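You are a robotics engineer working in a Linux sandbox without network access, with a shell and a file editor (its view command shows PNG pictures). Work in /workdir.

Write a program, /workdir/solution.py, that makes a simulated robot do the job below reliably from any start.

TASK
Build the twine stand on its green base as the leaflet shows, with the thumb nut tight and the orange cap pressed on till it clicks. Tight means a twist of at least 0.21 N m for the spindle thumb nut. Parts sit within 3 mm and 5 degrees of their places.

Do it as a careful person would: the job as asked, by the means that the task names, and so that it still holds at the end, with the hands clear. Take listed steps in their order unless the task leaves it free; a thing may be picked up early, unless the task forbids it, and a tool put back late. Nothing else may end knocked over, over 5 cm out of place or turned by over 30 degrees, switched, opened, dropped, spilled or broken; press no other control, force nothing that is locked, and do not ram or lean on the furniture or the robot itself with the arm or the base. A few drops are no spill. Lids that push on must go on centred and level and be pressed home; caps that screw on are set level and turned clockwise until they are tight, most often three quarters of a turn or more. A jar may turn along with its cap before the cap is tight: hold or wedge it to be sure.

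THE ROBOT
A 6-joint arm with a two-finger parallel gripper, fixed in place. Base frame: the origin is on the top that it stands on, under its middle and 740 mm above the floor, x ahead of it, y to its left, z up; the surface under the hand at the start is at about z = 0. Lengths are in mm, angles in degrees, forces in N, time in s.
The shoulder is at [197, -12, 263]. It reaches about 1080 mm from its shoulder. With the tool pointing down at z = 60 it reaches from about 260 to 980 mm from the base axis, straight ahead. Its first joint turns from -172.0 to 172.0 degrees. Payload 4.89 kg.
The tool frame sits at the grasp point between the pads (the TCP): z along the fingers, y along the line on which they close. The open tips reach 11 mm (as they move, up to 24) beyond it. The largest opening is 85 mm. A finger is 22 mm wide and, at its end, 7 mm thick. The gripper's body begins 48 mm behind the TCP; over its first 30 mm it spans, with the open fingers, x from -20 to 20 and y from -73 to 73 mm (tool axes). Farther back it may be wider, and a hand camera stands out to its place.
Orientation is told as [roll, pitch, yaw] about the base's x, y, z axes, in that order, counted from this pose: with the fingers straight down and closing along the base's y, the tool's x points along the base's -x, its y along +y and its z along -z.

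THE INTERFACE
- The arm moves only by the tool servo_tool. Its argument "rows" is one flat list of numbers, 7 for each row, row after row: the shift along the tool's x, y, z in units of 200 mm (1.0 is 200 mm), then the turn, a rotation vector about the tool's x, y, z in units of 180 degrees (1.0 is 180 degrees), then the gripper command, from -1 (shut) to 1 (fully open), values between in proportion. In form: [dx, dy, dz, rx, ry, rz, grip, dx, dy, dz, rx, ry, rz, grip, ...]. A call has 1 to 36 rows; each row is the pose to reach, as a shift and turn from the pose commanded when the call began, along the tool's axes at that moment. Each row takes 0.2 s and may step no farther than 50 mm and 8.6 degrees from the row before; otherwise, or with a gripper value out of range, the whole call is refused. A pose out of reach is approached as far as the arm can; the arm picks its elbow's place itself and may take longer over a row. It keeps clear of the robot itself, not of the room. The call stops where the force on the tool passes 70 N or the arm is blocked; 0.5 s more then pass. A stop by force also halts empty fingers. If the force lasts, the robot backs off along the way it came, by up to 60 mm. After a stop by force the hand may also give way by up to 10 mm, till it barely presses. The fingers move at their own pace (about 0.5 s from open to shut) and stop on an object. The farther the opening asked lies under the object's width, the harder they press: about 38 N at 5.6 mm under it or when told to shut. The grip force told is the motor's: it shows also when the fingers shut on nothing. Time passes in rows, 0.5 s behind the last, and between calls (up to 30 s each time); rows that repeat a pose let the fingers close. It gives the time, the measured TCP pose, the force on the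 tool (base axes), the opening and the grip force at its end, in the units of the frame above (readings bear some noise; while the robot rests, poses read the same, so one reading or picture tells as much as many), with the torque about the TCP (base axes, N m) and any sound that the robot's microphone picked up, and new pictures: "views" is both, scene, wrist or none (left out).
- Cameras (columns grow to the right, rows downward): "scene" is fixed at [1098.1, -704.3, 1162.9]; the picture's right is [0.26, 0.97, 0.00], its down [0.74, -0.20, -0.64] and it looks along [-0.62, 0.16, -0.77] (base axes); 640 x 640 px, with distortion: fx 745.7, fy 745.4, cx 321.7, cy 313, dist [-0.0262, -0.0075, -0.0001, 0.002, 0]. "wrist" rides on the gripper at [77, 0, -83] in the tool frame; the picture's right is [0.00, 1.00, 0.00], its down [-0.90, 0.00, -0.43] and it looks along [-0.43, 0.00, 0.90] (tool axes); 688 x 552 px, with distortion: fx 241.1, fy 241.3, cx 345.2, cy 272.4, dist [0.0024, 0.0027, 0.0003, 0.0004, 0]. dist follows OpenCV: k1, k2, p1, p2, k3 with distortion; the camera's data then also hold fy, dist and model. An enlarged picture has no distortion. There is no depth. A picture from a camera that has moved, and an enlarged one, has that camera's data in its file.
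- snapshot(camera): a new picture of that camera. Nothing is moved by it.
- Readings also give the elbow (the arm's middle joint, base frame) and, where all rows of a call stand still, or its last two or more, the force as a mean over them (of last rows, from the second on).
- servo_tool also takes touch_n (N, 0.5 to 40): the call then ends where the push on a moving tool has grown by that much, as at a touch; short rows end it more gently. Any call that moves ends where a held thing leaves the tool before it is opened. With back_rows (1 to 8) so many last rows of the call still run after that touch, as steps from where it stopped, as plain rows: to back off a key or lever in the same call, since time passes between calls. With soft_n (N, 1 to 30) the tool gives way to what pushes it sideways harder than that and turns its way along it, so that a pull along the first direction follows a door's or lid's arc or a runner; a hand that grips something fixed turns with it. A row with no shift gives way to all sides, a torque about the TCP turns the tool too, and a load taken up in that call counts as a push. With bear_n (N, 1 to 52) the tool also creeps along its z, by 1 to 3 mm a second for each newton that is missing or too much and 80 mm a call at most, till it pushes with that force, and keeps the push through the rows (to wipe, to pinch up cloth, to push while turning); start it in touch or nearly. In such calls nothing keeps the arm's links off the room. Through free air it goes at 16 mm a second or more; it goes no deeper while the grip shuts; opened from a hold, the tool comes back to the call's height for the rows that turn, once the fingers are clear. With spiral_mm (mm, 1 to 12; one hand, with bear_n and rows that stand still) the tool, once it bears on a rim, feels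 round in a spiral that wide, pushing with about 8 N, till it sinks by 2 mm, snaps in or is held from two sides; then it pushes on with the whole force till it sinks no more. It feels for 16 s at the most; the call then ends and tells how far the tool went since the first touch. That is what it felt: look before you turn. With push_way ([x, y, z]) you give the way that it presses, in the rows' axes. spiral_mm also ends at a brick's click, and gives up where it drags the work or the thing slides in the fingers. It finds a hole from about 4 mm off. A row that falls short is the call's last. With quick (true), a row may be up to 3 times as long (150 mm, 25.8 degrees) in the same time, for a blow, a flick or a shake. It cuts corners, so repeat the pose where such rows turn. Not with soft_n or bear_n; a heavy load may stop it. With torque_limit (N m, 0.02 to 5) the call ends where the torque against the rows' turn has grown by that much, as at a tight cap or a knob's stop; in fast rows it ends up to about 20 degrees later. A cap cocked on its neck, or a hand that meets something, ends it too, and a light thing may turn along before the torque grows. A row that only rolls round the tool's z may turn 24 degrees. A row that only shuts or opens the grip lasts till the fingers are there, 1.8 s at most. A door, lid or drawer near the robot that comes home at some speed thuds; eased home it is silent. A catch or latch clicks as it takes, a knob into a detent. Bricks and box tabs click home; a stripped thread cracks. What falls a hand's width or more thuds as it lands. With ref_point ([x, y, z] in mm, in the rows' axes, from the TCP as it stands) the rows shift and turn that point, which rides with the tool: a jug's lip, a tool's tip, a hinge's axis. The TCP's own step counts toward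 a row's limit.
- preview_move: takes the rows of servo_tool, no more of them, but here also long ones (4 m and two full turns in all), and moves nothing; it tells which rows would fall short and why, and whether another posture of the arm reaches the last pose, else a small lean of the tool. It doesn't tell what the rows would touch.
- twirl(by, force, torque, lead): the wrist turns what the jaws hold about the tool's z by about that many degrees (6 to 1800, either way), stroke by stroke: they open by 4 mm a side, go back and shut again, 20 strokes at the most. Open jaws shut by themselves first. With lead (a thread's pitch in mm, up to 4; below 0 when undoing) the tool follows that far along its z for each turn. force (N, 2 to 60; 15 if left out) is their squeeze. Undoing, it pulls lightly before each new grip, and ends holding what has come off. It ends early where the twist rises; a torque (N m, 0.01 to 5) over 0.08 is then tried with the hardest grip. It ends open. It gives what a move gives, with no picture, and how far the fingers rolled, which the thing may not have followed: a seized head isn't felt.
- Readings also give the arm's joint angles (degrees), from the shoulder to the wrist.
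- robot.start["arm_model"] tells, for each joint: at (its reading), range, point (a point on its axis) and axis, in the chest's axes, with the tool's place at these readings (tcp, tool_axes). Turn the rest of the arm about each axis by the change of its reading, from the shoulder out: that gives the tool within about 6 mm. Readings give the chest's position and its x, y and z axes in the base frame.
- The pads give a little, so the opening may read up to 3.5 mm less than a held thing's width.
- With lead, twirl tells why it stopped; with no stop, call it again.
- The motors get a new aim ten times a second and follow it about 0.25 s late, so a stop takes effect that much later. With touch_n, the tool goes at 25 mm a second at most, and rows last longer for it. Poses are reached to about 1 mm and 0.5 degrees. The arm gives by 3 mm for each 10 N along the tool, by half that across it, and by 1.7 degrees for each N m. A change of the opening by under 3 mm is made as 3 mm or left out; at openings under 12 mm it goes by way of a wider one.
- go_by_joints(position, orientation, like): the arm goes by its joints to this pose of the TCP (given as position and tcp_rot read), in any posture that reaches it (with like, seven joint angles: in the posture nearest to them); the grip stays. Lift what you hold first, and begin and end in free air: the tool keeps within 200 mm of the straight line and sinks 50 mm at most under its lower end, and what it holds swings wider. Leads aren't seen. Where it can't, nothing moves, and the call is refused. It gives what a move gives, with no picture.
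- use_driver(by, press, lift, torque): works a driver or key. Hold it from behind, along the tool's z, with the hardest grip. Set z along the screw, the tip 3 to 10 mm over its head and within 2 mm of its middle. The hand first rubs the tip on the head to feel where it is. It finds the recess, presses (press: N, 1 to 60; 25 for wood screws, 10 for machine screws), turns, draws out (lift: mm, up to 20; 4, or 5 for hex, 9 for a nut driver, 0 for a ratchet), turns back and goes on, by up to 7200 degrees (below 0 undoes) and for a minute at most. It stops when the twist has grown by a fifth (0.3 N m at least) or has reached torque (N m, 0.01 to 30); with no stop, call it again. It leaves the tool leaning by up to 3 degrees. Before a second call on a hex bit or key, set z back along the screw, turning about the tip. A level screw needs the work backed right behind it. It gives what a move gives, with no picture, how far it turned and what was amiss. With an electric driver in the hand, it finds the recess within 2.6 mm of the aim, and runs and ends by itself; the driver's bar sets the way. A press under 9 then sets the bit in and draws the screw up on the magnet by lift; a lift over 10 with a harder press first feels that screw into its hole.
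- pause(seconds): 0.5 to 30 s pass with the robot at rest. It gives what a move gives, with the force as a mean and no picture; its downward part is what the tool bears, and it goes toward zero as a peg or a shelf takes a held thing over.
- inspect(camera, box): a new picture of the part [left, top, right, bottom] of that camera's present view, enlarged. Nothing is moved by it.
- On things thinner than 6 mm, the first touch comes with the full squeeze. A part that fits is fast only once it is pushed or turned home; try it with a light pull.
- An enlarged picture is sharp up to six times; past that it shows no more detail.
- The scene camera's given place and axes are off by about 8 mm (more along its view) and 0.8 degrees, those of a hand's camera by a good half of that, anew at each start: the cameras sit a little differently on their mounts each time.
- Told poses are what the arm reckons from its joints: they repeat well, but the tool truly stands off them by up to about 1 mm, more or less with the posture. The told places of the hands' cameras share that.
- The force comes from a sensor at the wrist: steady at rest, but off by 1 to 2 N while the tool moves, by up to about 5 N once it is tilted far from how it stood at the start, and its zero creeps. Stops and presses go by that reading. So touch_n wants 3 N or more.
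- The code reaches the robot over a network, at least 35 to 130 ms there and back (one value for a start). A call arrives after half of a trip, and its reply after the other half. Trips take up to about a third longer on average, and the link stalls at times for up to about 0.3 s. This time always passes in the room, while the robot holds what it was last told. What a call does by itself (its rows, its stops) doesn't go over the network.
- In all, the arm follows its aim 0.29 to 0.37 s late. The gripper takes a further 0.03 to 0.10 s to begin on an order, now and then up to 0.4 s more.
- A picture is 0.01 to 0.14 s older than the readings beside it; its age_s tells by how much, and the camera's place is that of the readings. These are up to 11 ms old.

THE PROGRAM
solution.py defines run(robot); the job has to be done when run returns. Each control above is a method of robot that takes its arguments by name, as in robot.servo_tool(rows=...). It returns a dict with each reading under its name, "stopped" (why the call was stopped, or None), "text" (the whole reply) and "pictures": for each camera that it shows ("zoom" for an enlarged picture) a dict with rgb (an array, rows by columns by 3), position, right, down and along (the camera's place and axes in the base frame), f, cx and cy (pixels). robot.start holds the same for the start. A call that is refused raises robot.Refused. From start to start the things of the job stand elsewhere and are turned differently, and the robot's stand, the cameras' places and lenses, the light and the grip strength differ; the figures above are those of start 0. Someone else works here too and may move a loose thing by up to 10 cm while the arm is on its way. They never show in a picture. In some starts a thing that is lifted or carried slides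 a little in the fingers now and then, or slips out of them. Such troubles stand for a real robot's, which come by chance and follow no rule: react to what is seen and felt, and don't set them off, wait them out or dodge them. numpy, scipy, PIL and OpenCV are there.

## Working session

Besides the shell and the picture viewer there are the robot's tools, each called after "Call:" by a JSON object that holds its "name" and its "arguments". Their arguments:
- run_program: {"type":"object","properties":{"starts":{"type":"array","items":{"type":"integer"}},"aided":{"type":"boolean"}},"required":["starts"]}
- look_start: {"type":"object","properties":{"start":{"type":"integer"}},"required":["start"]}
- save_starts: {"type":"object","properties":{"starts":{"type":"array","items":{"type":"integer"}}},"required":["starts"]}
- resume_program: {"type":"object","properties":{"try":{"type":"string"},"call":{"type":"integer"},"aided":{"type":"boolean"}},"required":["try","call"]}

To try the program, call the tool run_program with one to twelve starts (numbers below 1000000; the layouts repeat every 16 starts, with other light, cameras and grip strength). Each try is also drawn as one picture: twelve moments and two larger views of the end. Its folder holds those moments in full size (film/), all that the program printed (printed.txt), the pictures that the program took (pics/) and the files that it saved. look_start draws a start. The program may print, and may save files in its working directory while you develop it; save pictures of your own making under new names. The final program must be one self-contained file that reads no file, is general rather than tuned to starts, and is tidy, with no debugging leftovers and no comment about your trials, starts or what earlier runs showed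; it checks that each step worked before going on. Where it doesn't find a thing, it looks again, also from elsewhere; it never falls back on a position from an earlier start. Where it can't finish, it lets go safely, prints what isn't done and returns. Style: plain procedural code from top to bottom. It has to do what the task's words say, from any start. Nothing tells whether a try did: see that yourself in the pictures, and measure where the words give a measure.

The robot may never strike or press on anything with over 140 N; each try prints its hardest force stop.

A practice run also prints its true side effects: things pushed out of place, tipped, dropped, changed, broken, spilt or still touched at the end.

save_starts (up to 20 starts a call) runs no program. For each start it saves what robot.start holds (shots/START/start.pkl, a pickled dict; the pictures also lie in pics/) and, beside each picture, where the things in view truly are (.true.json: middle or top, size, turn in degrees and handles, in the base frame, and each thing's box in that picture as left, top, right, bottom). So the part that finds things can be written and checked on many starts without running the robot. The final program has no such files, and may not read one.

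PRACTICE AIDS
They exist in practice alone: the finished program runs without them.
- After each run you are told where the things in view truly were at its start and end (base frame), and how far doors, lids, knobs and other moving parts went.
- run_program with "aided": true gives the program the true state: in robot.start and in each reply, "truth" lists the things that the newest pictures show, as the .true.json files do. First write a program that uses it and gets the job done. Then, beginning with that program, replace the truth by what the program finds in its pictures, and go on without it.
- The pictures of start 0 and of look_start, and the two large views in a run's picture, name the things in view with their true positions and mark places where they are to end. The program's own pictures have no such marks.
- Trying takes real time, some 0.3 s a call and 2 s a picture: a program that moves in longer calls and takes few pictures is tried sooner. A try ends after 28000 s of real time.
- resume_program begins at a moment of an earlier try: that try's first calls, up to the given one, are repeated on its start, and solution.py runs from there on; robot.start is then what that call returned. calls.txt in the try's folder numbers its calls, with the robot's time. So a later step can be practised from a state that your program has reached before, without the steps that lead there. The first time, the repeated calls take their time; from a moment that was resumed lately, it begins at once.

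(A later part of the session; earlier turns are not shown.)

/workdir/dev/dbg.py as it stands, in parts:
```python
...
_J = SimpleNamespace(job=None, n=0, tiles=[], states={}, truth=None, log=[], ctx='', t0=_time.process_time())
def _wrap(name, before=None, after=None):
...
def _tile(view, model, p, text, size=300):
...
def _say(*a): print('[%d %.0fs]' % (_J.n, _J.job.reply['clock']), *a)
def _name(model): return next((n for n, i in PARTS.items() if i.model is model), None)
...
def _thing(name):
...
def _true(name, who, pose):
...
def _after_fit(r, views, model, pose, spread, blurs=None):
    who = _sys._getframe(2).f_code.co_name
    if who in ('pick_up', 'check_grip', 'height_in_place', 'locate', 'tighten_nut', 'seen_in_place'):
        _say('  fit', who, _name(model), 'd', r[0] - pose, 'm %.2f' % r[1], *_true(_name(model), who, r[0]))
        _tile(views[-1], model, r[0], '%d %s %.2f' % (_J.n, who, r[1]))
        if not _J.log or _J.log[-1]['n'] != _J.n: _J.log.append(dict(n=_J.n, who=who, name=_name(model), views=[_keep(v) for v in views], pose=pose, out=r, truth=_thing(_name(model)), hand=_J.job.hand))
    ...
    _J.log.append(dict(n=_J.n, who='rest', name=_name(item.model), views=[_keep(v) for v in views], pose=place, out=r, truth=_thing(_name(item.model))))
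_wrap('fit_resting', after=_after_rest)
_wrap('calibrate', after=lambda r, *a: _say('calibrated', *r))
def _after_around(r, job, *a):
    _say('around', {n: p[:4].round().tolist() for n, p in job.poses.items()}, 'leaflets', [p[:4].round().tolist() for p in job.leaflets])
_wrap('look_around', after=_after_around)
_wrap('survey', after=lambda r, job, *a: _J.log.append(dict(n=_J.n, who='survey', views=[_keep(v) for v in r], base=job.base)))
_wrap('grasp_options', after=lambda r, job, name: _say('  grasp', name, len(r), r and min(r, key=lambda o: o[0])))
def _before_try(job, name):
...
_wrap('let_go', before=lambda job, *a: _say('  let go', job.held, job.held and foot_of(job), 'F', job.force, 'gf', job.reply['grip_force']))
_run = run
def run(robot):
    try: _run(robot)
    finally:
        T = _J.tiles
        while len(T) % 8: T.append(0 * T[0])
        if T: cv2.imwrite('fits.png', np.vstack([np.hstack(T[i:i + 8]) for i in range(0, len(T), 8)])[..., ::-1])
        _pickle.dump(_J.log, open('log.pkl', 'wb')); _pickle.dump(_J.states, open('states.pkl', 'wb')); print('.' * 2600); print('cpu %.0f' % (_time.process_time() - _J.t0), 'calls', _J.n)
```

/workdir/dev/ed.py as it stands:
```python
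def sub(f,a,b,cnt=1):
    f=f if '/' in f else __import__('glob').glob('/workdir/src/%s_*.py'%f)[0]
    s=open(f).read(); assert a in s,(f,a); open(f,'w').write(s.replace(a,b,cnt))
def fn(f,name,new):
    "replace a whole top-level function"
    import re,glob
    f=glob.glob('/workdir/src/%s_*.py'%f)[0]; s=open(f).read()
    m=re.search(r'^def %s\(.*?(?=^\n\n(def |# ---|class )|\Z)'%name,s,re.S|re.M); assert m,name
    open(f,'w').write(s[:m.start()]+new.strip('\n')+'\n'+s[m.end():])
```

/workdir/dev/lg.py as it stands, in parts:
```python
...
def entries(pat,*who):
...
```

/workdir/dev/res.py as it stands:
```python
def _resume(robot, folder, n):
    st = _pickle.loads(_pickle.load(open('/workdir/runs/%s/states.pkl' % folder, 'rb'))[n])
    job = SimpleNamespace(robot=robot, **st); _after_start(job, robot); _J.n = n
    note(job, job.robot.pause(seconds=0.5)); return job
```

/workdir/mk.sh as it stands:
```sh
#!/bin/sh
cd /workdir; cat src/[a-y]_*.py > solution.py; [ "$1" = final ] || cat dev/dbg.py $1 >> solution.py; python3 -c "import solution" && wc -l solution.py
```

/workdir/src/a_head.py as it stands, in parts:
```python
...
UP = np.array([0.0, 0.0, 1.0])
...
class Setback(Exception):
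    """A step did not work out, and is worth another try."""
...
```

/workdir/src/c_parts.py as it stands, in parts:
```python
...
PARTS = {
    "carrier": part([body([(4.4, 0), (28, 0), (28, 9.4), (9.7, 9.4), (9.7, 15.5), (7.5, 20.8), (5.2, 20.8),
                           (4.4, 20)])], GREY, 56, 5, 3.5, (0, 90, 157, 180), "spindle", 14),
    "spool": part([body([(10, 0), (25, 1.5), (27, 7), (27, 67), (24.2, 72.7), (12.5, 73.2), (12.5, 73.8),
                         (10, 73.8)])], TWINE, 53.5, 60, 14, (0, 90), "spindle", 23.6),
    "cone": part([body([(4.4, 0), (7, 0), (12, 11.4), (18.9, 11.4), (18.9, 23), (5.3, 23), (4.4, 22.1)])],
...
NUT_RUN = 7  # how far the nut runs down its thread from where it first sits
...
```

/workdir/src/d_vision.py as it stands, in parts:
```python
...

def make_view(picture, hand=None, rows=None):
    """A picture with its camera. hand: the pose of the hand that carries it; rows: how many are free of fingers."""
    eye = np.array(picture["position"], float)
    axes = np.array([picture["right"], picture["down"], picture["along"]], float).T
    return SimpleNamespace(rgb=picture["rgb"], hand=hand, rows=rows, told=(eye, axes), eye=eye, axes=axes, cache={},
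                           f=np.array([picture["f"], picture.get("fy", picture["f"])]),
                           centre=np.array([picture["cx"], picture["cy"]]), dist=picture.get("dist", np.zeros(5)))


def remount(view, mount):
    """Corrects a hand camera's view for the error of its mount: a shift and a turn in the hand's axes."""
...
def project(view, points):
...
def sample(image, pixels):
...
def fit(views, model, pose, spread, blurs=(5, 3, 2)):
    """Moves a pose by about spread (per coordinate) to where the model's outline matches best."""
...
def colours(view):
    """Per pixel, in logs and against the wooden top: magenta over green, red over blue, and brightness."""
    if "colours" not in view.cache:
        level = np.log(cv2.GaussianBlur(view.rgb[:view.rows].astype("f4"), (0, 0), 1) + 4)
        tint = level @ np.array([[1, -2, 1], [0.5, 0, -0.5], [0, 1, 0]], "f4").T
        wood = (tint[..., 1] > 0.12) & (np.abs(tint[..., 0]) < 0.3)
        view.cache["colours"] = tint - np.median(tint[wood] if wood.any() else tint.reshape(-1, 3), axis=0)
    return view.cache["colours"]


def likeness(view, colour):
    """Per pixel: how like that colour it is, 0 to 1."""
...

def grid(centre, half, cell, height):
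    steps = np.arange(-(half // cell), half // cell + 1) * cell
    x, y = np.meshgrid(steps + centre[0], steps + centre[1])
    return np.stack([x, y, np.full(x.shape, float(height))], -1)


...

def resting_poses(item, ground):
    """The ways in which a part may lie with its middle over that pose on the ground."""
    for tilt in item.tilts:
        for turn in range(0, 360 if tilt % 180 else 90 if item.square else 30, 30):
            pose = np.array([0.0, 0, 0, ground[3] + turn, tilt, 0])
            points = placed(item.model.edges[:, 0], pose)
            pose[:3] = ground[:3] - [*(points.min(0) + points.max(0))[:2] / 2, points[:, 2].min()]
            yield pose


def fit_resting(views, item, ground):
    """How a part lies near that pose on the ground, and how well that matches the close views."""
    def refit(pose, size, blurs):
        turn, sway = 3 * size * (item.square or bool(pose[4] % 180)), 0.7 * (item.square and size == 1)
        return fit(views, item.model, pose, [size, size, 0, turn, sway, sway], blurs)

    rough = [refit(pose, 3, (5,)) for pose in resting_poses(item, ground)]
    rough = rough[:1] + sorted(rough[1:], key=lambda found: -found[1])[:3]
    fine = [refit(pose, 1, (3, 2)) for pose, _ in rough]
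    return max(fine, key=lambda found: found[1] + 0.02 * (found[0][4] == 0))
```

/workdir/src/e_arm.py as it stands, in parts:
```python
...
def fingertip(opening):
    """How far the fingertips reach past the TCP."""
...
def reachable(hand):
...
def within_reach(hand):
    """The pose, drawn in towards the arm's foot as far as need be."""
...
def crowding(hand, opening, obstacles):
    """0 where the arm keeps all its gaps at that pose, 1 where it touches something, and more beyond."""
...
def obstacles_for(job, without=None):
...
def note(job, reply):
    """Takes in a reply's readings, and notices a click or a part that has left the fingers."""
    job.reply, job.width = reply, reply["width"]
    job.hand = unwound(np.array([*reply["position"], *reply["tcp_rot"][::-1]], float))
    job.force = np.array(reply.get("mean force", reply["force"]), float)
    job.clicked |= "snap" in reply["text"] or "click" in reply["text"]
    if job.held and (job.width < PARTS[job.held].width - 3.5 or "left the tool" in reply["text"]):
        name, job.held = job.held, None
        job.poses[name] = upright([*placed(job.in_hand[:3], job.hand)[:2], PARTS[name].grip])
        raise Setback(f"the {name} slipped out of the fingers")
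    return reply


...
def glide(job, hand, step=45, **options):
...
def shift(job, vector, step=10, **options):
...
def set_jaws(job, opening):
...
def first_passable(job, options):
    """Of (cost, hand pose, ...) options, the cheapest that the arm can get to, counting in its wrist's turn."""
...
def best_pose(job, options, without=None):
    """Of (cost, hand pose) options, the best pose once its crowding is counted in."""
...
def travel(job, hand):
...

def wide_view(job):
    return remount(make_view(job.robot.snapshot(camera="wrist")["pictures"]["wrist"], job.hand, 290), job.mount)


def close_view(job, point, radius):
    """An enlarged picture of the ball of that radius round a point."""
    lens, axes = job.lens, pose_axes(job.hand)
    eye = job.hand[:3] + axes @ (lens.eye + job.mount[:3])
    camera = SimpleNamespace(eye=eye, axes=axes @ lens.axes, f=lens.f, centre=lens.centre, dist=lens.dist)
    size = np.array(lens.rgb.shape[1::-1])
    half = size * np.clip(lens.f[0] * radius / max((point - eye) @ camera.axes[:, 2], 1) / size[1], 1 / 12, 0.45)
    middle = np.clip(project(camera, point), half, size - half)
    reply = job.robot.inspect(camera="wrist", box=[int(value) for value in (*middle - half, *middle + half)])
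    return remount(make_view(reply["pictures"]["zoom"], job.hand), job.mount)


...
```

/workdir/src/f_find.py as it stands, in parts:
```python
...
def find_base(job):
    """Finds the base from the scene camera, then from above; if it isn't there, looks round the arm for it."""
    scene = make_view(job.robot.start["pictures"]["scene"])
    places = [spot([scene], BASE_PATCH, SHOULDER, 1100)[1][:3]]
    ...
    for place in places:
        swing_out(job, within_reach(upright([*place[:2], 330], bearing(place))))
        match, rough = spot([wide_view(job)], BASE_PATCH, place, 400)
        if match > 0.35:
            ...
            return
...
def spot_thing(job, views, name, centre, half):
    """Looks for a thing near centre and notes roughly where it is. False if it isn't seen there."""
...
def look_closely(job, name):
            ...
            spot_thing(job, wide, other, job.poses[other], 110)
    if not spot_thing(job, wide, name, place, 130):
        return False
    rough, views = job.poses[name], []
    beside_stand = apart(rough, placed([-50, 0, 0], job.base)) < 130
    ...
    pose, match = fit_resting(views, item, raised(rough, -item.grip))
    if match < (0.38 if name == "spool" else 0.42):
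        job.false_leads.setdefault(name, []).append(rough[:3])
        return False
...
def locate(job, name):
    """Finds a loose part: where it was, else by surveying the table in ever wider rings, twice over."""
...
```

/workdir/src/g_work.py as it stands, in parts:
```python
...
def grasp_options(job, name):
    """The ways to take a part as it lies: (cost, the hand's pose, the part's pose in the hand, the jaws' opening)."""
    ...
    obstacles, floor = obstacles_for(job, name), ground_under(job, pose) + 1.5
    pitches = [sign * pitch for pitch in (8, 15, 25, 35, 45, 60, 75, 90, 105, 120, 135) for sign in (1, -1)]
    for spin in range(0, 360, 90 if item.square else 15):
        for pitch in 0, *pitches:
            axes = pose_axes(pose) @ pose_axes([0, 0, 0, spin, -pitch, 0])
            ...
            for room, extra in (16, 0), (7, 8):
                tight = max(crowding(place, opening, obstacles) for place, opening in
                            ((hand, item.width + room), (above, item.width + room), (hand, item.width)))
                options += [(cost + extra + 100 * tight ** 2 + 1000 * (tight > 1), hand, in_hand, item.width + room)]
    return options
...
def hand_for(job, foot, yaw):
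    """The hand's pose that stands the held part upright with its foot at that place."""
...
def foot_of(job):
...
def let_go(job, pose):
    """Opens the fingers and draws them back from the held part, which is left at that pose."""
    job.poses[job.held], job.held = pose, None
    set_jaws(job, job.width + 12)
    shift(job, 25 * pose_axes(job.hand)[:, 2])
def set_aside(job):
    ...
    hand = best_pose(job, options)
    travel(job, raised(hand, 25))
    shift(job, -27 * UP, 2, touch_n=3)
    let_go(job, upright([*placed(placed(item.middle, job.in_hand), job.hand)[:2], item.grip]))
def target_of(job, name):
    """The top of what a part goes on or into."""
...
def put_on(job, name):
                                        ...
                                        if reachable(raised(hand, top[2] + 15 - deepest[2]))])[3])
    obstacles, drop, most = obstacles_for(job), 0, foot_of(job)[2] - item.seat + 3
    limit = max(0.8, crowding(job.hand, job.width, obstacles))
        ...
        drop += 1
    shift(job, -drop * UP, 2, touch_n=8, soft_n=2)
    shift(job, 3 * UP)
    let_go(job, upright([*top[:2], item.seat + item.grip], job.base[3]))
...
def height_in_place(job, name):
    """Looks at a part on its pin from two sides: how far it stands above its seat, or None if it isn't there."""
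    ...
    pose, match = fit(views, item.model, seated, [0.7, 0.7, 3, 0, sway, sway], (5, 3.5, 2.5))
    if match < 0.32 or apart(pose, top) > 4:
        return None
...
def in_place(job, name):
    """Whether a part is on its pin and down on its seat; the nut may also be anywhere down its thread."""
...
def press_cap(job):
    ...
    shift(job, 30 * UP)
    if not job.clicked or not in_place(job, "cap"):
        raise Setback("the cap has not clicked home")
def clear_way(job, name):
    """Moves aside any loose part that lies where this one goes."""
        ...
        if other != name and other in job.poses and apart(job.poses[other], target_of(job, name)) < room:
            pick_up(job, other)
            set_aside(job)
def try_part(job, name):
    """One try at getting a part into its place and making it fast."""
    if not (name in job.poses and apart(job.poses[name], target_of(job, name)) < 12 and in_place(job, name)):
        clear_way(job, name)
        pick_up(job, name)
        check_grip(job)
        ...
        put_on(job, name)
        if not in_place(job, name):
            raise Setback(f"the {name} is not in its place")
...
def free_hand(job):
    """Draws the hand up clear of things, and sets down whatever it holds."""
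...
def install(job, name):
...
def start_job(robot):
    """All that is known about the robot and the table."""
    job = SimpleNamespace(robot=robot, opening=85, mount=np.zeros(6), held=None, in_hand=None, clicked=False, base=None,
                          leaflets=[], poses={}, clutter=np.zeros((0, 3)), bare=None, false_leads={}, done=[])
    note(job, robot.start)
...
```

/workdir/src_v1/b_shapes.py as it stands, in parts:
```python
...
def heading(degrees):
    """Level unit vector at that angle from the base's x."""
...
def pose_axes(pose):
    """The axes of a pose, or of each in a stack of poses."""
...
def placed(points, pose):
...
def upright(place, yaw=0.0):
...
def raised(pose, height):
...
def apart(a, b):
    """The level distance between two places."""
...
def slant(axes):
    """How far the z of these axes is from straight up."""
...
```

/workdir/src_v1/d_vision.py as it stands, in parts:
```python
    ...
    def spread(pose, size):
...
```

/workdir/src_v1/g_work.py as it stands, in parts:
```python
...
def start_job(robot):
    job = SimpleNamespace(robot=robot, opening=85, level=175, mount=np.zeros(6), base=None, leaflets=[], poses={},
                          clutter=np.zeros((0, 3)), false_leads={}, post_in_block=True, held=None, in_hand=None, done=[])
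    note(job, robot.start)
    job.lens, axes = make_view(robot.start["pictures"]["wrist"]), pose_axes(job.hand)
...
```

Call:
{"name": "resume_program", "arguments": {"try": "019_start5", "call": 384, "aided": true}}

```text
start 5: the program ran to its end; ended at 743 s after 2 calls; force stops 3, the hardest at 70 N; side effects: tw knob is still touched; picture: runs/020_start5/film.png
truly, at the start (base frame, mm): spool carrier middle [865.0, -341.0, 11.0], turned -15.0 degrees; twine spool middle [882.0, -251.0, 37.0], turned -53.0 degrees; centring cone middle [465.0, -357.0, 12.0], turned 59.0 degrees; square guide post middle [712.0, -329.0, 61.0], turned 166.0 degrees; guide pulley middle [507.0, -349.0, 7.0], turned 122.0 degrees; drag weight middle [528.0, -244.0, 6.0], turned -3.0 degrees; spindle thumb nut middle [512.0, -293.0, 8.0], turned -102.0 degrees; post cap middle [934.0, -181.0, 9.0], turned 85.0 degrees; battery leaflet middle [145.0, -527.0, 133.0], turned 180.0 degrees; battery case lid middle [145.0, -343.0, 43.0], turned 180.0 degrees; large round battery middle [317.0, -338.0, 31.0], turned -180.0 degrees; large round battery middle [317.0, -263.0, 31.0], turned 155.0 degrees; medium round battery middle [383.0, -298.0, 25.0], turned -130.0 degrees
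truly, at the end (base frame, mm): spool carrier middle [705.0, -188.0, 24.0], turned -78.0 degrees; twine spool middle [706.0, -188.0, 61.0], turned 33.0 degrees; centring cone middle [705.0, -188.0, 98.0], turned 150.0 degrees; square guide post middle [603.0, -188.0, 69.0], turned 180.0 degrees; guide pulley middle [603.0, -188.0, 96.0], turned -163.0 degrees; drag weight middle [603.0, -188.0, 109.0], turned 74.0 degrees; spindle thumb nut middle [705.0, -188.0, 118.0], turned -75.0 degrees; post cap middle [605.0, -188.0, 196.0], turned 103.0 degrees; drilled beech block middle [663.0, -317.0, 13.0], turned 166.0 degrees; medium round battery middle [383.0, -223.0, 25.0], turned -155.0 degrees; medium round battery middle [383.0, -298.0, 25.0], turned -130.0 degrees; large round battery middle [317.0, -188.0, 31.0], turned 130.0 degrees; large round battery middle [317.0, -263.0, 31.0], turned 155.0 degrees; twine stand leaflet middle [591.0, -514.0, 133.0], turned 178.0 degrees; large round battery middle [317.0, -338.0, 31.0], turned -180.0 degrees
clock: 740.3
position: [601.7, -186.5, 165.2]
tcp_rot: [-0.1, 0.1, -14.9]
force: [-0.3, -0.4, -0.5]
wrist_torque: [0.07, -0.02, 0.0]
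width: 18.2
grip_force: 26.7
joint angles: [-32.5, 21.6, 0.0, 108.2, 129.7, 90.1, -17.5]
elbow: [195.9, -78.1, 657.9]
joints allow a turn about the tool's z of: [190.0, -150.0]
chest position: [0.1, 0.1, 262.9]
chest axes: [[1.0, 0.0, 0.0], [0.0, 1.0, 0.0], [0.0, 0.0, 1.0]]
stops so far: 3, the hardest at 70 N
[{'name': 'post cap', 'centre': [605.0, -188.0, 196.0], 'size': [22.0, 22.0, 18.0], 'yaw': 103.0, 'tilt': 7, 'foot_top_z': [185.0, 206.0]}]
clock: 743.0
position: [601.8, -186.5, 165.2]
tcp_rot: [0.0, 0.1, -15.0]
force: [-0.2, -0.1, -0.2]
mean force: [-0.2, -0.25, -0.32]
wrist_torque: [0.03, -0.01, 0.0]
width: 18.2
grip_force: 27.3
joint angles: [-32.5, 21.6, 0.0, 108.2, 129.7, 90.1, -17.5]
elbow: [195.9, -78.1, 657.9]
chest position: [0.1, 0.1, 262.9]
chest axes: [[1.0, 0.0, 0.0], [0.0, 1.0, 0.0], [0.0, 0.0, 1.0]]
stops so far: 3, the hardest at 70 N
```

```bash
cd /workdir && ls runs/020_start5/pics | tail -3; cp $(ls runs/020_start5/pics/*zoom.png | tail -1) pics/s.png
```

```text
429_zoom.json
429_zoom.png
```

View /workdir/pics/s.png

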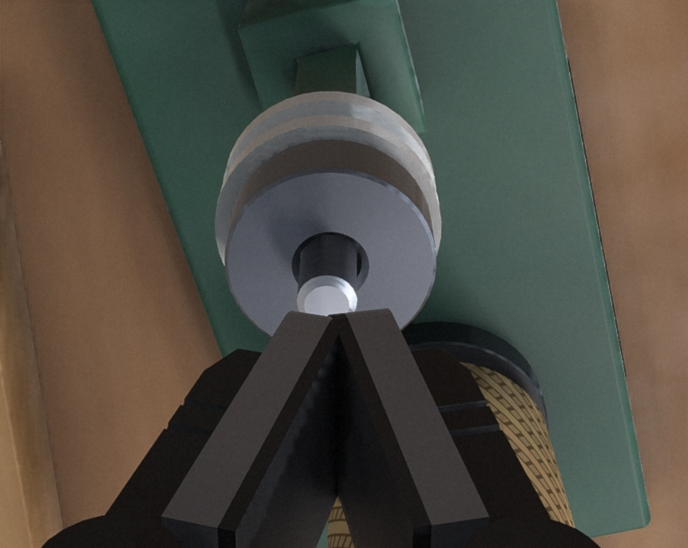

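```bash
cd /workdir && cat > /tmp/e.py <<'E'
exec(open('/workdir/dev/ed.py').read())
sub('e','''    if job.held and (job.width < PARTS[job.held].width - 3.5 or "left the tool" in reply["text"]):
        name, job.held = job.held, None
''','''    if job.held and (job.width < job.gripped - 2.5 or "left the tool" in reply["text"]):
        name, job.gripped = job.held, job.width
        if job.width > job.opening + 2:
            raise Setback(f"the {name} has shifted in the fingers")
        job.held = None
''')
sub('e','notices a click or a part that has left the fingers','notices a click, or a part that has shifted in the fingers or left them')
sub('g','''(8, 15, 25, 35, 45, 60, 75, 90, 105, 120, 135) for''','''(8, 15, 25, 35, 45, *range(60, 180, 15)) for''')
sub('g','''for pitch in 0, *pitches:''','''for pitch in 0, 180, *pitches:''')
sub('g','''                tight = max(crowding(place, opening, obstacles) for place, opening in
                            ((hand, item.width + room), (above, item.width + room), (hand, item.width)))
''','''                tight = max(crowding(hand, item.width, obstacles),
                            *(crowding(place, item.width + room, obstacles) for place in (hand, above, raised(above, 40))))
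''')
fn('g','pick_up','''
def drag_clear(job, name):
    """Draws a part that cannot be gripped where it lies towards the open, with the shut fingertips on its top."""
    points, obstacles, options = placed(PARTS[name].model.cloud, job.poses[name]), obstacles_for(job, name), []
    top = points[points[:, 2] > points[:, 2].max() - 2].mean(0)
    walls = cKDTree(obstacles.data[obstacles.data[:, 2] > points[:, 2].min() + 3, :2])
    way = max((35 * heading(yaw) for yaw in range(0, 360, 15)),
              key=lambda way: sum(walls.query((points[::10] + k * way)[:, :2])[0].min() for k in (0.3, 0.6, 1)))
    corners = np.array([(x, y, -fingertip(0)) for x in (-11, 11) for y in (-7, 7)])
    for yaw in range(0, 360, 15):
        for lean in range(-50, 51, 10):
            for turn in (yaw, lean, 0), (yaw, 0, lean):
                tips = placed(corners, np.array([0, 0, 0, *turn]))
                hand = np.r_[top + 5 * UP - tips[tips[:, 2] < tips[:, 2].min() + 0.1].mean(0), turn]
                above = hand + [*30 * pose_axes(hand)[:, 2], 0, 0, 0]
                way_through = raised(above, 40), above, raised(hand, -5), hand + [*way, 0, 0, 0]
                if all(reachable(place) for place in way_through):
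                    tight = max(crowding(place, 0, obstacles) for place in way_through)
                    options += [(abs(lean) / 5 + 100 * tight ** 2, hand, above)]
    job.opening = 0
    _, hand, above = first_passable(job, options)
    travel(job, above)
    glide(job, hand, 5, touch_n=4)
    shift(job, -14 * UP, 1, touch_n=4)
    shift(job, way, 3, touch_n=15)
    shift(job, 30 * pose_axes(hand)[:, 2])
    job.poses[name] = job.poses[name] + [*way, 0, 0, 0]


def pick_up(job, name):
    """Finds a part, grips it and lifts it."""
    item = PARTS[name]
    locate(job, name)
    cost, hand, in_hand, job.opening = first_passable(job, grasp_options(job, name))
    axis, pose = pose_axes(hand)[:, 2], job.poses[name]
    top = placed(item.model.cloud, pose)[:, 2].max()
    if top < 72 and (cost > 1000 or job.misses >= 2):
        job.misses = 0
        drag_clear(job, name)
        raise Setback(f"the {name} had to be drawn into the open first")
    travel(job, within_reach(hand + [*30 * axis + max(top - pose[2] + item.depth - 10, 0) * UP, 0, 0, 0]))
    view = close_view(job, placed(item.middle, pose), 25 + 0.6 * item.size)
    seen, match = fit([view], item.model, pose, [1, 1, 0, 0, 0, 0], (3, 2))
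    if match < 0.36 or apart(seen, pose) > 5:
        raise Setback(f"the {name} is no longer where it was")
    hand[:2] += seen[:2] - pose[:2]
    job.misses += 1
    glide(job, hand + [*30 * axis, 0, 0, 0], 20)
    glide(job, hand, 5, touch_n=6)
    if np.linalg.norm(job.hand[:3] - hand[:3]) > 3:
        shift(job, 40 * axis)
        raise Setback(f"the fingers met something beside the {name}")
    set_jaws(job, item.width - 10)
    if abs(job.width - item.width) > 2.5:
        set_jaws(job, item.width + 16)
        shift(job, 40 * axis)
        raise Setback(f"the fingers missed the {name}")
    in_hand[:3] = (seen[:3] - job.hand[:3]) @ pose_axes(job.hand) * [1, 0, 1]
    job.held, job.in_hand, job.gripped, job.misses = name, in_hand, job.width, 0
    del job.poses[name]
    glide(job, within_reach(raised(job.hand, 35)), 7)
    if slant(pose_axes(hand)) > 20:
        glide(job, within_reach(job.hand + [*30 * axis, 0, 0, 0]), 10)
''')
sub('g','''    job.poses[job.held], job.held = pose, None
    set_jaws(job, job.width + 12)''','''    name, job.held = job.held, None
    job.poses[name] = pose
    set_jaws(job, PARTS[name].width + 12)''')
sub('g','''    travel(job, raised(hand, 25))
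    shift(job, -27 * UP, 2, touch_n=3)''','''    travel(job, raised(hand, 50))
    glide(job, raised(hand, -2), 2, touch_n=3)''')
sub('g','''foot_of(job)[2] - item.seat + 3''','''foot_of(job)[2] - item.seat - 1.5''')
sub('g','''    shift(job, -drop * UP, 2, touch_n=8, soft_n=2)
    shift(job, 3 * UP)''','''    if not shift(job, -drop * UP, 2, touch_n=8, soft_n=2):
        shift(job, 3 * UP)''')
sub('g','''held=None, in_hand=None, clicked=False, base=None,
                          leaflets=[], poses={}, clutter=np.zeros((0, 3)), bare=None, false_leads={}, done=[])''','''base=None, leaflets=[], poses={},
                          clutter=np.zeros((0, 3)), bare=None, false_leads={}, held=None, in_hand=None, gripped=0,
                          misses=0, clicked=False, done=[])''')
sub('f','''    if not spot_thing(job, wide, name, place, 130):
        return False
''','''    if not (spot_thing(job, wide, name, place, 130) and spot_thing(job, wide, name, job.poses[name], 70)):
        return False
''')
sub('/workdir/dev/res.py',"job = SimpleNamespace(robot=robot, **st)","job = SimpleNamespace(robot=robot, **{'misses': 0, 'gripped': 0, **st})")
sub('/workdir/dev/dbg.py',"""    if who in ('pick_up', 'check_grip', 'height_in_place', 'locate', 'tighten_nut', 'seen_in_place'):""","""    if who in ('pick_up', 'height_in_place') or who == 'check_grip' and spread[2] == 0:""")
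sub('/workdir/dev/dbg.py',"""_run = run
""","""def _after_grip(r, job):
    if np.abs(job.in_hand - _J.was).max() > 1.5: _say('  SLID', job.held, _J.was, '->', job.in_hand, *_true(job.held, 'check_grip', job.in_hand))
_wrap('check_grip', before=lambda job: setattr(_J, 'was', job.in_hand.copy()), after=_after_grip)
_run = run
""")
sub('/workdir/dev/dbg.py',"print('.' * 2600)","print(' ' * 2600)")
E
python3 /tmp/e.py; cat > dev/x3.py <<'E'
def _run(robot):
    job = _resume(robot, '019_start5', 412)
    install(job, 'cap'); free_hand(job)
E
cat dev/res.py dev/x3.py > /tmp/x.py; ./mk.sh /tmp/x.py
```

```text
1212 solution.py
```

Call:
{"name": "resume_program", "arguments": {"try": "019_start5", "call": 412, "aided": true}}

```text
start 5: the program crashed; ended at 1002 s after 172 calls; force stops 0; side effects: none; picture: runs/021_start5/film.png
truly, at the start (base frame, mm): spool carrier middle [865.0, -341.0, 11.0], turned -15.0 degrees; twine spool middle [882.0, -251.0, 37.0], turned -53.0 degrees; centring cone middle [465.0, -357.0, 12.0], turned 59.0 degrees; square guide post middle [712.0, -329.0, 61.0], turned 166.0 degrees; guide pulley middle [507.0, -349.0, 7.0], turned 122.0 degrees; drag weight middle [528.0, -244.0, 6.0], turned -3.0 degrees; spindle thumb nut middle [512.0, -293.0, 8.0], turned -102.0 degrees; post cap middle [934.0, -181.0, 9.0], turned 85.0 degrees; battery leaflet middle [145.0, -527.0, 133.0], turned 180.0 degrees; battery case lid middle [145.0, -343.0, 43.0], turned 180.0 degrees; large round battery middle [317.0, -338.0, 31.0], turned -180.0 degrees; large round battery middle [317.0, -263.0, 31.0], turned 155.0 degrees; medium round battery middle [383.0, -298.0, 25.0], turned -130.0 degrees
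truly, at the end (base frame, mm): spool carrier middle [705.0, -188.0, 24.0], turned -78.0 degrees; twine spool middle [706.0, -188.0, 61.0], turned 33.0 degrees; centring cone middle [705.0, -188.0, 98.0], turned 150.0 degrees; square guide post middle [603.0, -188.0, 69.0], turned 180.0 degrees; guide pulley middle [603.0, -188.0, 96.0], turned -163.0 degrees; drag weight middle [603.0, -188.0, 109.0], turned 74.0 degrees; spindle thumb nut middle [705.0, -188.0, 118.0], turned -75.0 degrees; post cap middle [603.0, -188.0, 125.0], turned 84.0 degrees; twine stand leaflet middle [591.0, -514.0, 133.0], turned 178.0 degrees; drilled beech block middle [663.0, -317.0, 13.0], turned 166.0 degrees
                                                                                                                                                                                                                                                                                                                                                                                                                                                                                                                                                                                                                                                                                                                                                                                                                                                                                                                                                                                                                                                                                                                                                                                                                                                                                                                                                                                                                                                                                                                                                                                                                                                 
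cpu 48 calls 584
Traceback (most recent call last):
  File "solution.py", line 1200, in run
    try: _run(robot)
         ~~~~^^^^^^^
  File "solution.py", line 1212, in _run
    install(job, 'cap'); free_hand(job)
    ~~~~~~~^^^^^^^^^^^^
  File "solution.py", line 1090, in install
    try_part(job, name)
    ~~~~~~~~^^^^^^^^^^^
  File "solution.py", line 1133, in g
    r = f(*a, **k)
  File "solution.py", line 1062, in try_part
    pick_up(job, name)
    ~~~~~~~^^^^^^^^^^^
  File "solution.py", line 854, in pick_up
    locate(job, name)
    ~~~~~~^^^^^^^^^^^
  File "solution.py", line 790, in locate
    raise Impasse(f"the {name} was not found")
<run_path>.Impasse: the cap was not found
```

```bash
cd /workdir && cut -c1-250 runs/021_start5/printed.txt | sed 's/stops so far[^;]*;//' | head -70
```

```text
[413 778s] TRY cap
[426 794s]   resting cap [ 558.83 -187.64   11.    179.33   90.      0.  ] m 0.46 | true-est [ 45.2  -0.4 114. ] tilt 0
[426 794s]   grasp cap 108 (np.float64(67.7423432440093), array([ 547.57, -187.51,   27.43,  179.33,   55.  ,    0.  ]), array([  7.  ,   0.  , -18.65,   0.  ,  35.  ,   0.  ]), 38)
    preview would fall short: row 23, 24 (row 23: the arm would meet the robot's body; short by 6.0 mm and 0.0 degrees; no
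[430 802s]   fit pick_up cap d [-1.86 -0.05  0.    0.    0.    0.  ] m 0.55 | true-est [ 47.   -0.3 114. ] tilt 0
    call 434 servo_tool {} [548.6, -187.2, 60.5] F [1.9, -0.2, -1.4] w 12.5 |  stopped in row 5: the held thing left the tool; the commanded pose is now the measured one
the cap slipped out of the fingers
[435 811s] TRY cap
[448 827s]   resting cap [ 629.67 -197.34   25.     78.45   90.      0.  ] m 0.25 | true-est [-26.9   8.4 100. ] tilt 0
[460 843s]   resting cap [ 579.31 -183.43   25.    174.88   90.      0.  ] m 0.37 | true-est [ 24.7  -4.7 100. ] tilt 0
[478 865s] around {'block': [664.0, -317.0, 0.0, 166.0], 'carrier': [706.0, -187.0, 18.0, 0.0], 'spool': [705.0, -188.0, 85.0, 0.0], 'cone': [705.0, -187.0, 104.0, 0.0], 'nut': [705.0, -188.0, 120.0, 0.0], 'post': [603.0, -188.0, 78.0, 0.0], 'pulley'
    preview would fall short: row 12, 13, 14, 15, 16, 17, 18, 19, 20 (row 12: joint 6 at its end (1 is at the shoulder); s
    preview would fall short: row 24, 25, 26, 27, 28, 29, 30, 31, 32 (row 24: joint 6 at its end (1 is at the shoulder); s
[492 884s] around {'block': [664.0, -317.0, 0.0, 167.0], 'carrier': [706.0, -187.0, 18.0, 0.0], 'spool': [705.0, -188.0, 85.0, 0.0], 'cone': [705.0, -187.0, 104.0, 0.0], 'nut': [705.0, -188.0, 120.0, 0.0], 'post': [603.0, -188.0, 78.0, 0.0], 'pulley'
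    preview would fall short: row 12, 13, 14, 15, 16, 17, 18, 19, 20 (row 12: joint 6 at its end (1 is at the shoulder); s
    preview would fall short: row 25, 26, 27, 28, 29, 30, 31, 32, 33 (row 25: joint 6 at its end (1 is at the shoulder); s
    preview would fall short: row 24, 25 (row 24: joint 6 at its end (1 is at the shoulder); short by 5.0 mm and 143.0 deg
[504 900s] around {'block': [663.0, -317.0, 0.0, 167.0], 'carrier': [706.0, -187.0, 18.0, 0.0], 'spool': [705.0, -188.0, 85.0, 0.0], 'cone': [705.0, -187.0, 104.0, 0.0], 'nut': [705.0, -188.0, 120.0, 0.0], 'post': [603.0, -188.0, 78.0, 0.0], 'pulley'
    preview would fall short: row 12, 13, 14, 15, 16, 17, 18, 19, 20 (row 12: joint 6 at its end (1 is at the shoulder); s
    preview would fall short: row 25, 26, 27, 28, 29, 30, 31, 32, 33 (row 25: joint 6 at its end (1 is at the shoulder); s
    preview would fall short: row 24, 25 (row 24: joint 6 at its end (1 is at the shoulder); short by 4.0 mm and 152.0 deg
[516 915s] around {'block': [664.0, -318.0, 0.0, 166.0], 'carrier': [706.0, -187.0, 18.0, 0.0], 'spool': [705.0, -188.0, 85.0, 0.0], 'cone': [705.0, -187.0, 104.0, 0.0], 'nut': [705.0, -188.0, 120.0, 0.0], 'post': [603.0, -188.0, 78.0, 0.0], 'pulley'
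[528 930s]   resting cap [ 641.66 -228.48   25.     89.4    90.      0.  ] m 0.27 | true-est [-38.7  39.5 100. ] tilt 0
[540 945s]   resting cap [ 578.4  -184.28   25.    178.91   90.      0.  ] m 0.36 | true-est [ 25.6  -3.7 100. ] tilt 0
[558 966s] around {'block': [664.0, -317.0, 0.0, 166.0], 'carrier': [706.0, -187.0, 18.0, 0.0], 'spool': [705.0, -188.0, 85.0, 0.0], 'cone': [705.0, -187.0, 104.0, 0.0], 'nut': [705.0, -188.0, 120.0, 0.0], 'post': [603.0, -188.0, 78.0, 0.0], 'pulley'
    preview would fall short: row 12, 13, 14, 15, 16, 17, 18, 19, 20 (row 12: joint 6 at its end (1 is at the shoulder); s
    preview would fall short: row 25, 26, 27, 28, 29, 30, 31, 32, 33 (row 25: joint 6 at its end (1 is at the shoulder); s
    preview would fall short: row 24, 25 (row 24: joint 6 at its end (1 is at the shoulder); short by 5.0 mm and 139.0 deg
[570 982s] around {'block': [666.0, -317.0, 0.0, 165.0], 'carrier': [706.0, -187.0, 18.0, 0.0], 'spool': [705.0, -188.0, 85.0, 0.0], 'cone': [705.0, -187.0, 104.0, 0.0], 'nut': [705.0, -188.0, 120.0, 0.0], 'post': [603.0, -188.0, 78.0, 0.0], 'pulley'
    preview would fall short: row 12, 13, 14, 15, 16, 17, 18, 19, 20 (row 12: joint 6 at its end (1 is at the shoulder); s
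    preview would fall short: row 25, 26, 27, 28, 29, 30, 31, 32, 33 (row 25: joint 6 at its end (1 is at the shoulder); s
[584 1002s] around {'block': [666.0, -317.0, 0.0, 165.0], 'carrier': [706.0, -187.0, 18.0, 0.0], 'spool': [705.0, -188.0, 85.0, 0.0], 'cone': [705.0, -187.0, 104.0, 0.0], 'nut': [705.0, -188.0, 120.0, 0.0], 'post': [603.0, -188.0, 78.0, 0.0], 'pulley
                                                                                                                                                                                                                                                          
cpu 48 calls 584
Traceback (most recent call last):
  File "solution.py", line 1200, in run
    try: _run(robot)
         ~~~~^^^^^^^
  File "solution.py", line 1212, in _run
    install(job, 'cap'); free_hand(job)
    ~~~~~~~^^^^^^^^^^^^
  File "solution.py", line 1090, in install
    try_part(job, name)
    ~~~~~~~~^^^^^^^^^^^
  File "solution.py", line 1133, in g
    r = f(*a, **k)
  File "solution.py", line 1062, in try_part
    pick_up(job, name)
    ~~~~~~~^^^^^^^^^^^
  File "solution.py", line 854, in pick_up
    locate(job, name)
    ~~~~~~^^^^^^^^^^^
  File "solution.py", line 790, in locate
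    raise Impasse(f"the {name} was not found")
<run_path>.Impasse: the cap was not found
```

```bash
cd /workdir && cat > dev/u7.py <<'E'
exec(open('/workdir/dev/lg.py').read())
def tint(v):
    level = np.log(cv2.GaussianBlur(v.rgb[:v.rows].astype("f4"), (0, 0), 1) + 4)
    return level @ np.array([[1, -2, 1], [0.5, 0, -0.5], [0, 1, 0]], "f4").T
def ref(v):
    t=tint(v); wood = (t[..., 1] > 0.12) & (np.abs(t[..., 0]) < 0.3); return np.median(t[wood],0)
R={}; refs={}
for pat in '017_*','019_*','021_*':
  for e in entries(pat,'survey','rest'):
    if e['who']=='survey':
        r=np.array([ref(v) for v in e['views']]); refs[e['run'][4:]]=r.mean(0); continue
    it=PARTS[e['name']]; out=[]
    for v in e['views']:
        v.cache['colours']=tint(v)-refs[e['run'][4:]]
        px=project(v,placed(it.model.cloud,e['out'][0]))[None]
        out+=[[sample(likeness(v,it.patch[0]),px).mean(),*np.median(sample(colours(v),px)[0],0)]]
    t=e['truth']; err=np.linalg.norm(np.array(t['centre'])-placed(it.middle,e['out'][0])) if t else -1
    out=np.array(out)
    if err>6 or err<0 or e['out'][0][4]>3: print(e['run'],e['n'],e['name'],'err %.0f m %.2f tilt %.0f'%(err,e['out'][1],e['out'][0][4]),out[:,0],out[:,1:].mean(0))
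    if 0<=err<=6: R.setdefault(e['name'],[]).append(out.mean(0))
for n,a in R.items():
    a=np.array(a); print(n,len(a),'like min',np.sort(a[:,0])[:4],'med %.2f'%np.median(a[:,0]),'colour',a[:,1:].mean(0),a[:,1:].std(0),PARTS[n].patch[0])
E
python3 dev/u7.py
```

```text
017_start10 97 carrier err 11 m 0.63 tilt 180 [0.83 0.79] [ 0.06 -0.31 -0.42]
017_start10 123 carrier err 1 m 0.67 tilt 90 [0.8  0.72] [ 0.06 -0.31 -0.43]
017_start11 146 cone err 1 m 0.59 tilt 45 [0.74 0.92] [ 0.76  0.15 -0.32]
017_start12 144 cone err 1 m 0.64 tilt 45 [0.92 0.93] [ 0.99  0.31 -0.48]
017_start9 144 cone err 1 m 0.62 tilt 45 [0.95 0.94] [ 0.95  0.21 -0.58]
019_start1 302 post err 36 m 0.58 tilt 90 [0.33 0.44] [ 0.05 -0.14  0.39]
019_start1 350 post err 1 m 0.78 tilt 89 [0.73 0.77] [ 0.08 -0.34  0.22]
019_start5 404 cap err 0 m 0.73 tilt 180 [0.63 0.83] [-0.04  0.34 -0.32]
019_start5 425 cap err 0 m 0.74 tilt 180 [0.63 0.82] [-0.03  0.33 -0.39]
019_start5 446 cap err 0 m 0.73 tilt 180 [0.64 0.82] [-0.03  0.33 -0.37]
019_start5 468 cap err 0 m 0.74 tilt 180 [0.65 0.82] [-0.03  0.34 -0.41]
019_start5 490 cap err 0 m 0.74 tilt 180 [0.64 0.83] [-0.03  0.33 -0.37]
019_start5 511 cap err 0 m 0.74 tilt 180 [0.64 0.82] [-0.03  0.33 -0.34]
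019_start5 532 cap err 0 m 0.75 tilt 180 [0.66 0.83] [-0.03  0.34 -0.41]
019_start5 554 cap err 1 m 0.70 tilt 180 [0.63 0.82] [-0.02  0.33 -0.31]
019_start5 575 cap err 0 m 0.73 tilt 180 [0.65 0.82] [-0.03  0.34 -0.39]
019_start5 596 cap err 0 m 0.75 tilt 180 [0.64 0.8 ] [-0.02  0.33 -0.29]
019_start6 144 cone err 1 m 0.66 tilt 45 [0.88 0.89] [ 1.    0.34 -0.73]
019_start6 228 nut err 1 m 0.56 tilt 90 [0.7  0.76] [-0.69  0.32 -0.35]
021_start5 426 cap err 123 m 0.46 tilt 90 [0. 0.] [-0.38 -0.37 -0.21]
021_start5 448 cap err 104 m 0.25 tilt 90 [0.61 0.  ] [-0.24 -0.02 -0.3 ]
021_start5 460 cap err 103 m 0.37 tilt 90 [0. 0.] [-0.49 -0.39 -0.68]
021_start5 528 cap err 114 m 0.27 tilt 90 [0. 0.] [-0.42 -0.38 -0.21]
021_start5 540 cap err 103 m 0.36 tilt 90 [0. 0.] [-0.45 -0.4  -0.67]
carrier 18 like min [0.74 0.76 0.76 0.78] med 0.81 colour [ 0.06 -0.32 -0.4 ] [0.01 0.02 0.13] ((0.07, -0.36, -0.4), (0.12, 0.13, 0.65))
spool 18 like min [0.48 0.49 0.52 0.59] med 0.63 colour [-0.13 -0.02  0.28] [0.01 0.01 0.14] ((-0.17, -0.02, 0.2), (0.075, 0.15, 0.8))
cone 18 like min [0.83 0.85 0.86 0.86] med 0.88 colour [ 0.94  0.21 -0.37] [0.06 0.05 0.13] ((1.05, 0.25, -0.5), (0.55, 0.35, 9))
nut 21 like min [0.73 0.84 0.85 0.85] med 0.87 colour [-0.73  0.33  0.11] [0.02 0.03 0.15] ((-0.75, 0.35, 0), (0.4, 0.3, 9))
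post 17 like min [0.42 0.45 0.51 0.53] med 0.57 colour [ 0.03 -0.21  0.18] [0.02 0.04 0.12] ((0.05, -0.34, 0.2), (0.12, 0.13, 0.6))
pulley 17 like min [0.81 0.82 0.83 0.84] med 0.85 colour [ 0.03 -0.27  0.84] [0.01 0.02 0.11] ((0.03, -0.28, 0.65), (0.12, 0.13, 0.6))
weight 20 like min [0.51 0.51 0.54 0.56] med 0.63 colour [ 0.08 -0.35 -0.03] [0.02 0.03 0.15] ((0.07, -0.36, -0.4), (0.12, 0.13, 0.65))
cap 27 like min [0.72 0.73 0.73 0.73] med 0.80 colour [-0.09  0.38 -0.  ] [0.06 0.04 0.31] ((-0.08, 0.45, 0), (0.35, 0.25, 9))
```

```bash
cd /workdir && cat > /tmp/e.py <<'E'
exec(open('/workdir/dev/ed.py').read())
sub('d','''def make_view(picture, hand=None, rows=None):
    """A picture with its camera. hand: the pose of the hand that carries it; rows: how many are free of fingers."""''','''def make_view(picture, hand=None, rows=None, table=None):
    """A picture with its camera.

    hand: the pose of the hand that carries it; rows: how many are free of fingers; table: the top's tint, if known.
    """''')
sub('d','''hand=hand, rows=rows, told=(eye, axes), eye=eye, axes=axes, cache={},
                           f=''','''hand=hand, rows=rows, table=table, cache={},
                           told=(eye, axes), eye=eye, axes=axes, f=''')
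sub('d','''        wood = (tint[..., 1] > 0.12) & (np.abs(tint[..., 0]) < 0.3)
        view.cache["colours"] = tint - np.median(tint[wood] if wood.any() else tint.reshape(-1, 3), axis=0)
''','''        if view.table is None:
            wood = (tint[..., 1] > 0.12) & (np.abs(tint[..., 0]) < 0.3)
            view.table = np.median(tint[wood] if wood.any() else tint.reshape(-1, 3), axis=0)
        view.cache["colours"] = tint - view.table
''')
sub('d','''def grid(centre''','''def colour_match(views, item, pose):
    """How much of a part at that pose has its colour, in the view where that is least."""
    points = placed(item.model.cloud, pose)[None]
    return min(float(sample(likeness(view, item.patch[0]), project(view, points)).mean()) for view in views)


def grid(centre''')
fn('d','resting_poses','''
def resting_poses(item, ground, tilts):
    """The ways in which a part may lie, at those tilts, with its middle over that pose on the ground."""
    for tilt in tilts:
        for turn in range(0, 360 if tilt % 180 else 90 if item.square else 30, 30):
            pose = np.array([0.0, 0, 0, ground[3] + turn, tilt, 0])
            points = placed(item.model.edges[:, 0], pose)
            pose[:3] = ground[:3] - [*(points.min(0) + points.max(0))[:2] / 2, points[:, 2].min()]
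            yield pose
''')
sub('d','resting_poses(item, ground)]','resting_poses(item, ground, item.tilts)]')
open('/workdir/src/d_vision.py','a').write('''

def fit_leaning(views, item, ground):
    """The same for a part that leans on something, at any tilt."""
    rough = [fit(views, item.model, pose, [3, 3, 3, 7, 6, 0], (8,))
             for pose in resting_poses(item, ground, range(20, 180, 28))]
    rough = sorted(rough, key=lambda found: -found[1])[:5]
    return max((fit(views, item.model, pose, [1, 1, 2, 3, 3, 0]) for pose, _ in rough), key=lambda found: found[1])
''')
fn('e','wide_view','''
def wide_view(job):
    view = remount(make_view(job.robot.snapshot(camera="wrist")["pictures"]["wrist"], job.hand, 290), job.mount)
    colours(view)
    job.table = view.table
    return view
''')
sub('e','''make_view(reply["pictures"]["zoom"], job.hand), job''','''make_view(reply["pictures"]["zoom"], job.hand, table=job.table), job''')
sub('f','''    if match < (0.38 if name == "spool" else 0.42):
''','''    if match < (0.43 if name == "spool" and not pose[4] else 0.54):
        leaning, better = fit_leaning(views, item, raised(rough, -item.grip))
        if better > match + 0.05:
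            pose, match = leaning, better
    if match < 0.38 or colour_match(views, item, pose) < 0.2:
''')
sub('g','''    locate(job, name)
    cost, hand''','''    cost, hand''')
sub('g','"""Finds a part, grips it and lifts it."""','"""Grips a part where it was just seen, and lifts it."""')
sub('g','''            pick_up(job, other)''','''            locate(job, other)
            pick_up(job, other)''')
sub('g','''    if match < 0.32 or apart(pose, top) > 4:''','''    if match < 0.32 or apart(pose, top) > 4 or colour_match(views, item, pose) < 0.15:''')
fn('g','in_place','''
def is_seated(name, height):
    """Whether a part at that height over its seat is in place; the nut may be anywhere down its thread."""
    return height is not None and -3 - NUT_RUN * (name == "nut") < height < 3
''')
sub('g','''not in_place(job, "cap"):''','''not is_seated("cap", height_in_place(job, "cap")):''')
sub('g','''    if not (name in job.poses and apart(job.poses[name], target_of(job, name)) < 12 and in_place(job, name)):
        clear_way(job, name)
''','''    near = name in job.poses and apart(job.poses[name], target_of(job, name)) < 60
    height = height_in_place(job, name) if near else None
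    if not is_seated(name, height):
        if height is None:
            clear_way(job, name)
            locate(job, name)
''')
sub('g','''        if not in_place(job, name):''','''        if not is_seated(name, height_in_place(job, name)):''')
sub('g','''mount=np.zeros(6), base=None''','''mount=np.zeros(6), table=None, base=None''')
sub('/workdir/dev/res.py',"'gripped': 0,","'gripped': 0, 'table': None,")
sub('/workdir/dev/res.py',"; return job","; wide_view(job); return job")
sub('/workdir/dev/dbg.py',"""_wrap('fit_resting', after=_after_rest)
""","""_wrap('fit_resting', after=_after_rest)
def _after_lean(r, views, item, place, *a):
    _say('  leaning', _name(item.model), r[0], 'm %.2f' % r[1], *_true(_name(item.model), 'rest', r[0])); _tile(views[-1], item.model, r[0], '%d lean %.2f' % (_J.n, r[1]))
_wrap('fit_leaning', after=_after_lean)
_wrap('colour_match', after=lambda r, v, item, p: _say('    colour', _name(item.model), '%.2f' % r))
""")
sub('/workdir/dev/dbg.py',"r and min(r, key=lambda o: o[0])))","r and '%.0f %s %s %s' % min(r, key=lambda o: o[0])))")
sub('/workdir/dev/dbg.py',"for n, p in job.poses.items()}, 'leaflets'","for n, p in job.poses.items() if n not in job.done}, 'leaflets'")
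E
python3 /tmp/e.py; cat > dev/drop.py <<'E'
_dropped = set(); _put_on = put_on
def put_on(job, name):
    if name in _dropped: return _put_on(job, name)
    _dropped.add(name)
    rnd = np.random.default_rng(int(abs(job.lens.f[0]) * 1000) + len(_dropped)); top = target_of(job, name)
    place = top + [*rnd.normal(size=2) * (12 if rnd.random() < 0.4 else 45), 15 + rnd.random() * 15]
    place[2] = max(place[2], 140)
    hand = hand_for(job, place, job.hand[3]); hand[4] += rnd.normal() * 8
    hand = best_pose(job, [(abs(t) / 10, hand + [0, 0, 0, t, 0, 0]) for t in range(-180, 180, 20)])
    travel(job, hand)
    job.held = None; job.poses[name] = upright([*placed(job.in_hand[:3], job.hand)[:2], PARTS[name].grip])
    set_jaws(job, 85); job.robot.pause(seconds=2)
    _J.truth = job.robot.snapshot(camera='scene').get('truth'); t = _thing(name)
    print('DROP', name, t and (((np.array(t['centre']) - job.base[:3]) @ pose_axes(job.base)).round(), t['tilt']))
    raise Setback('dropped on purpose')
E
./mk.sh dev/drop.py
```

```text
1253 solution.py
```

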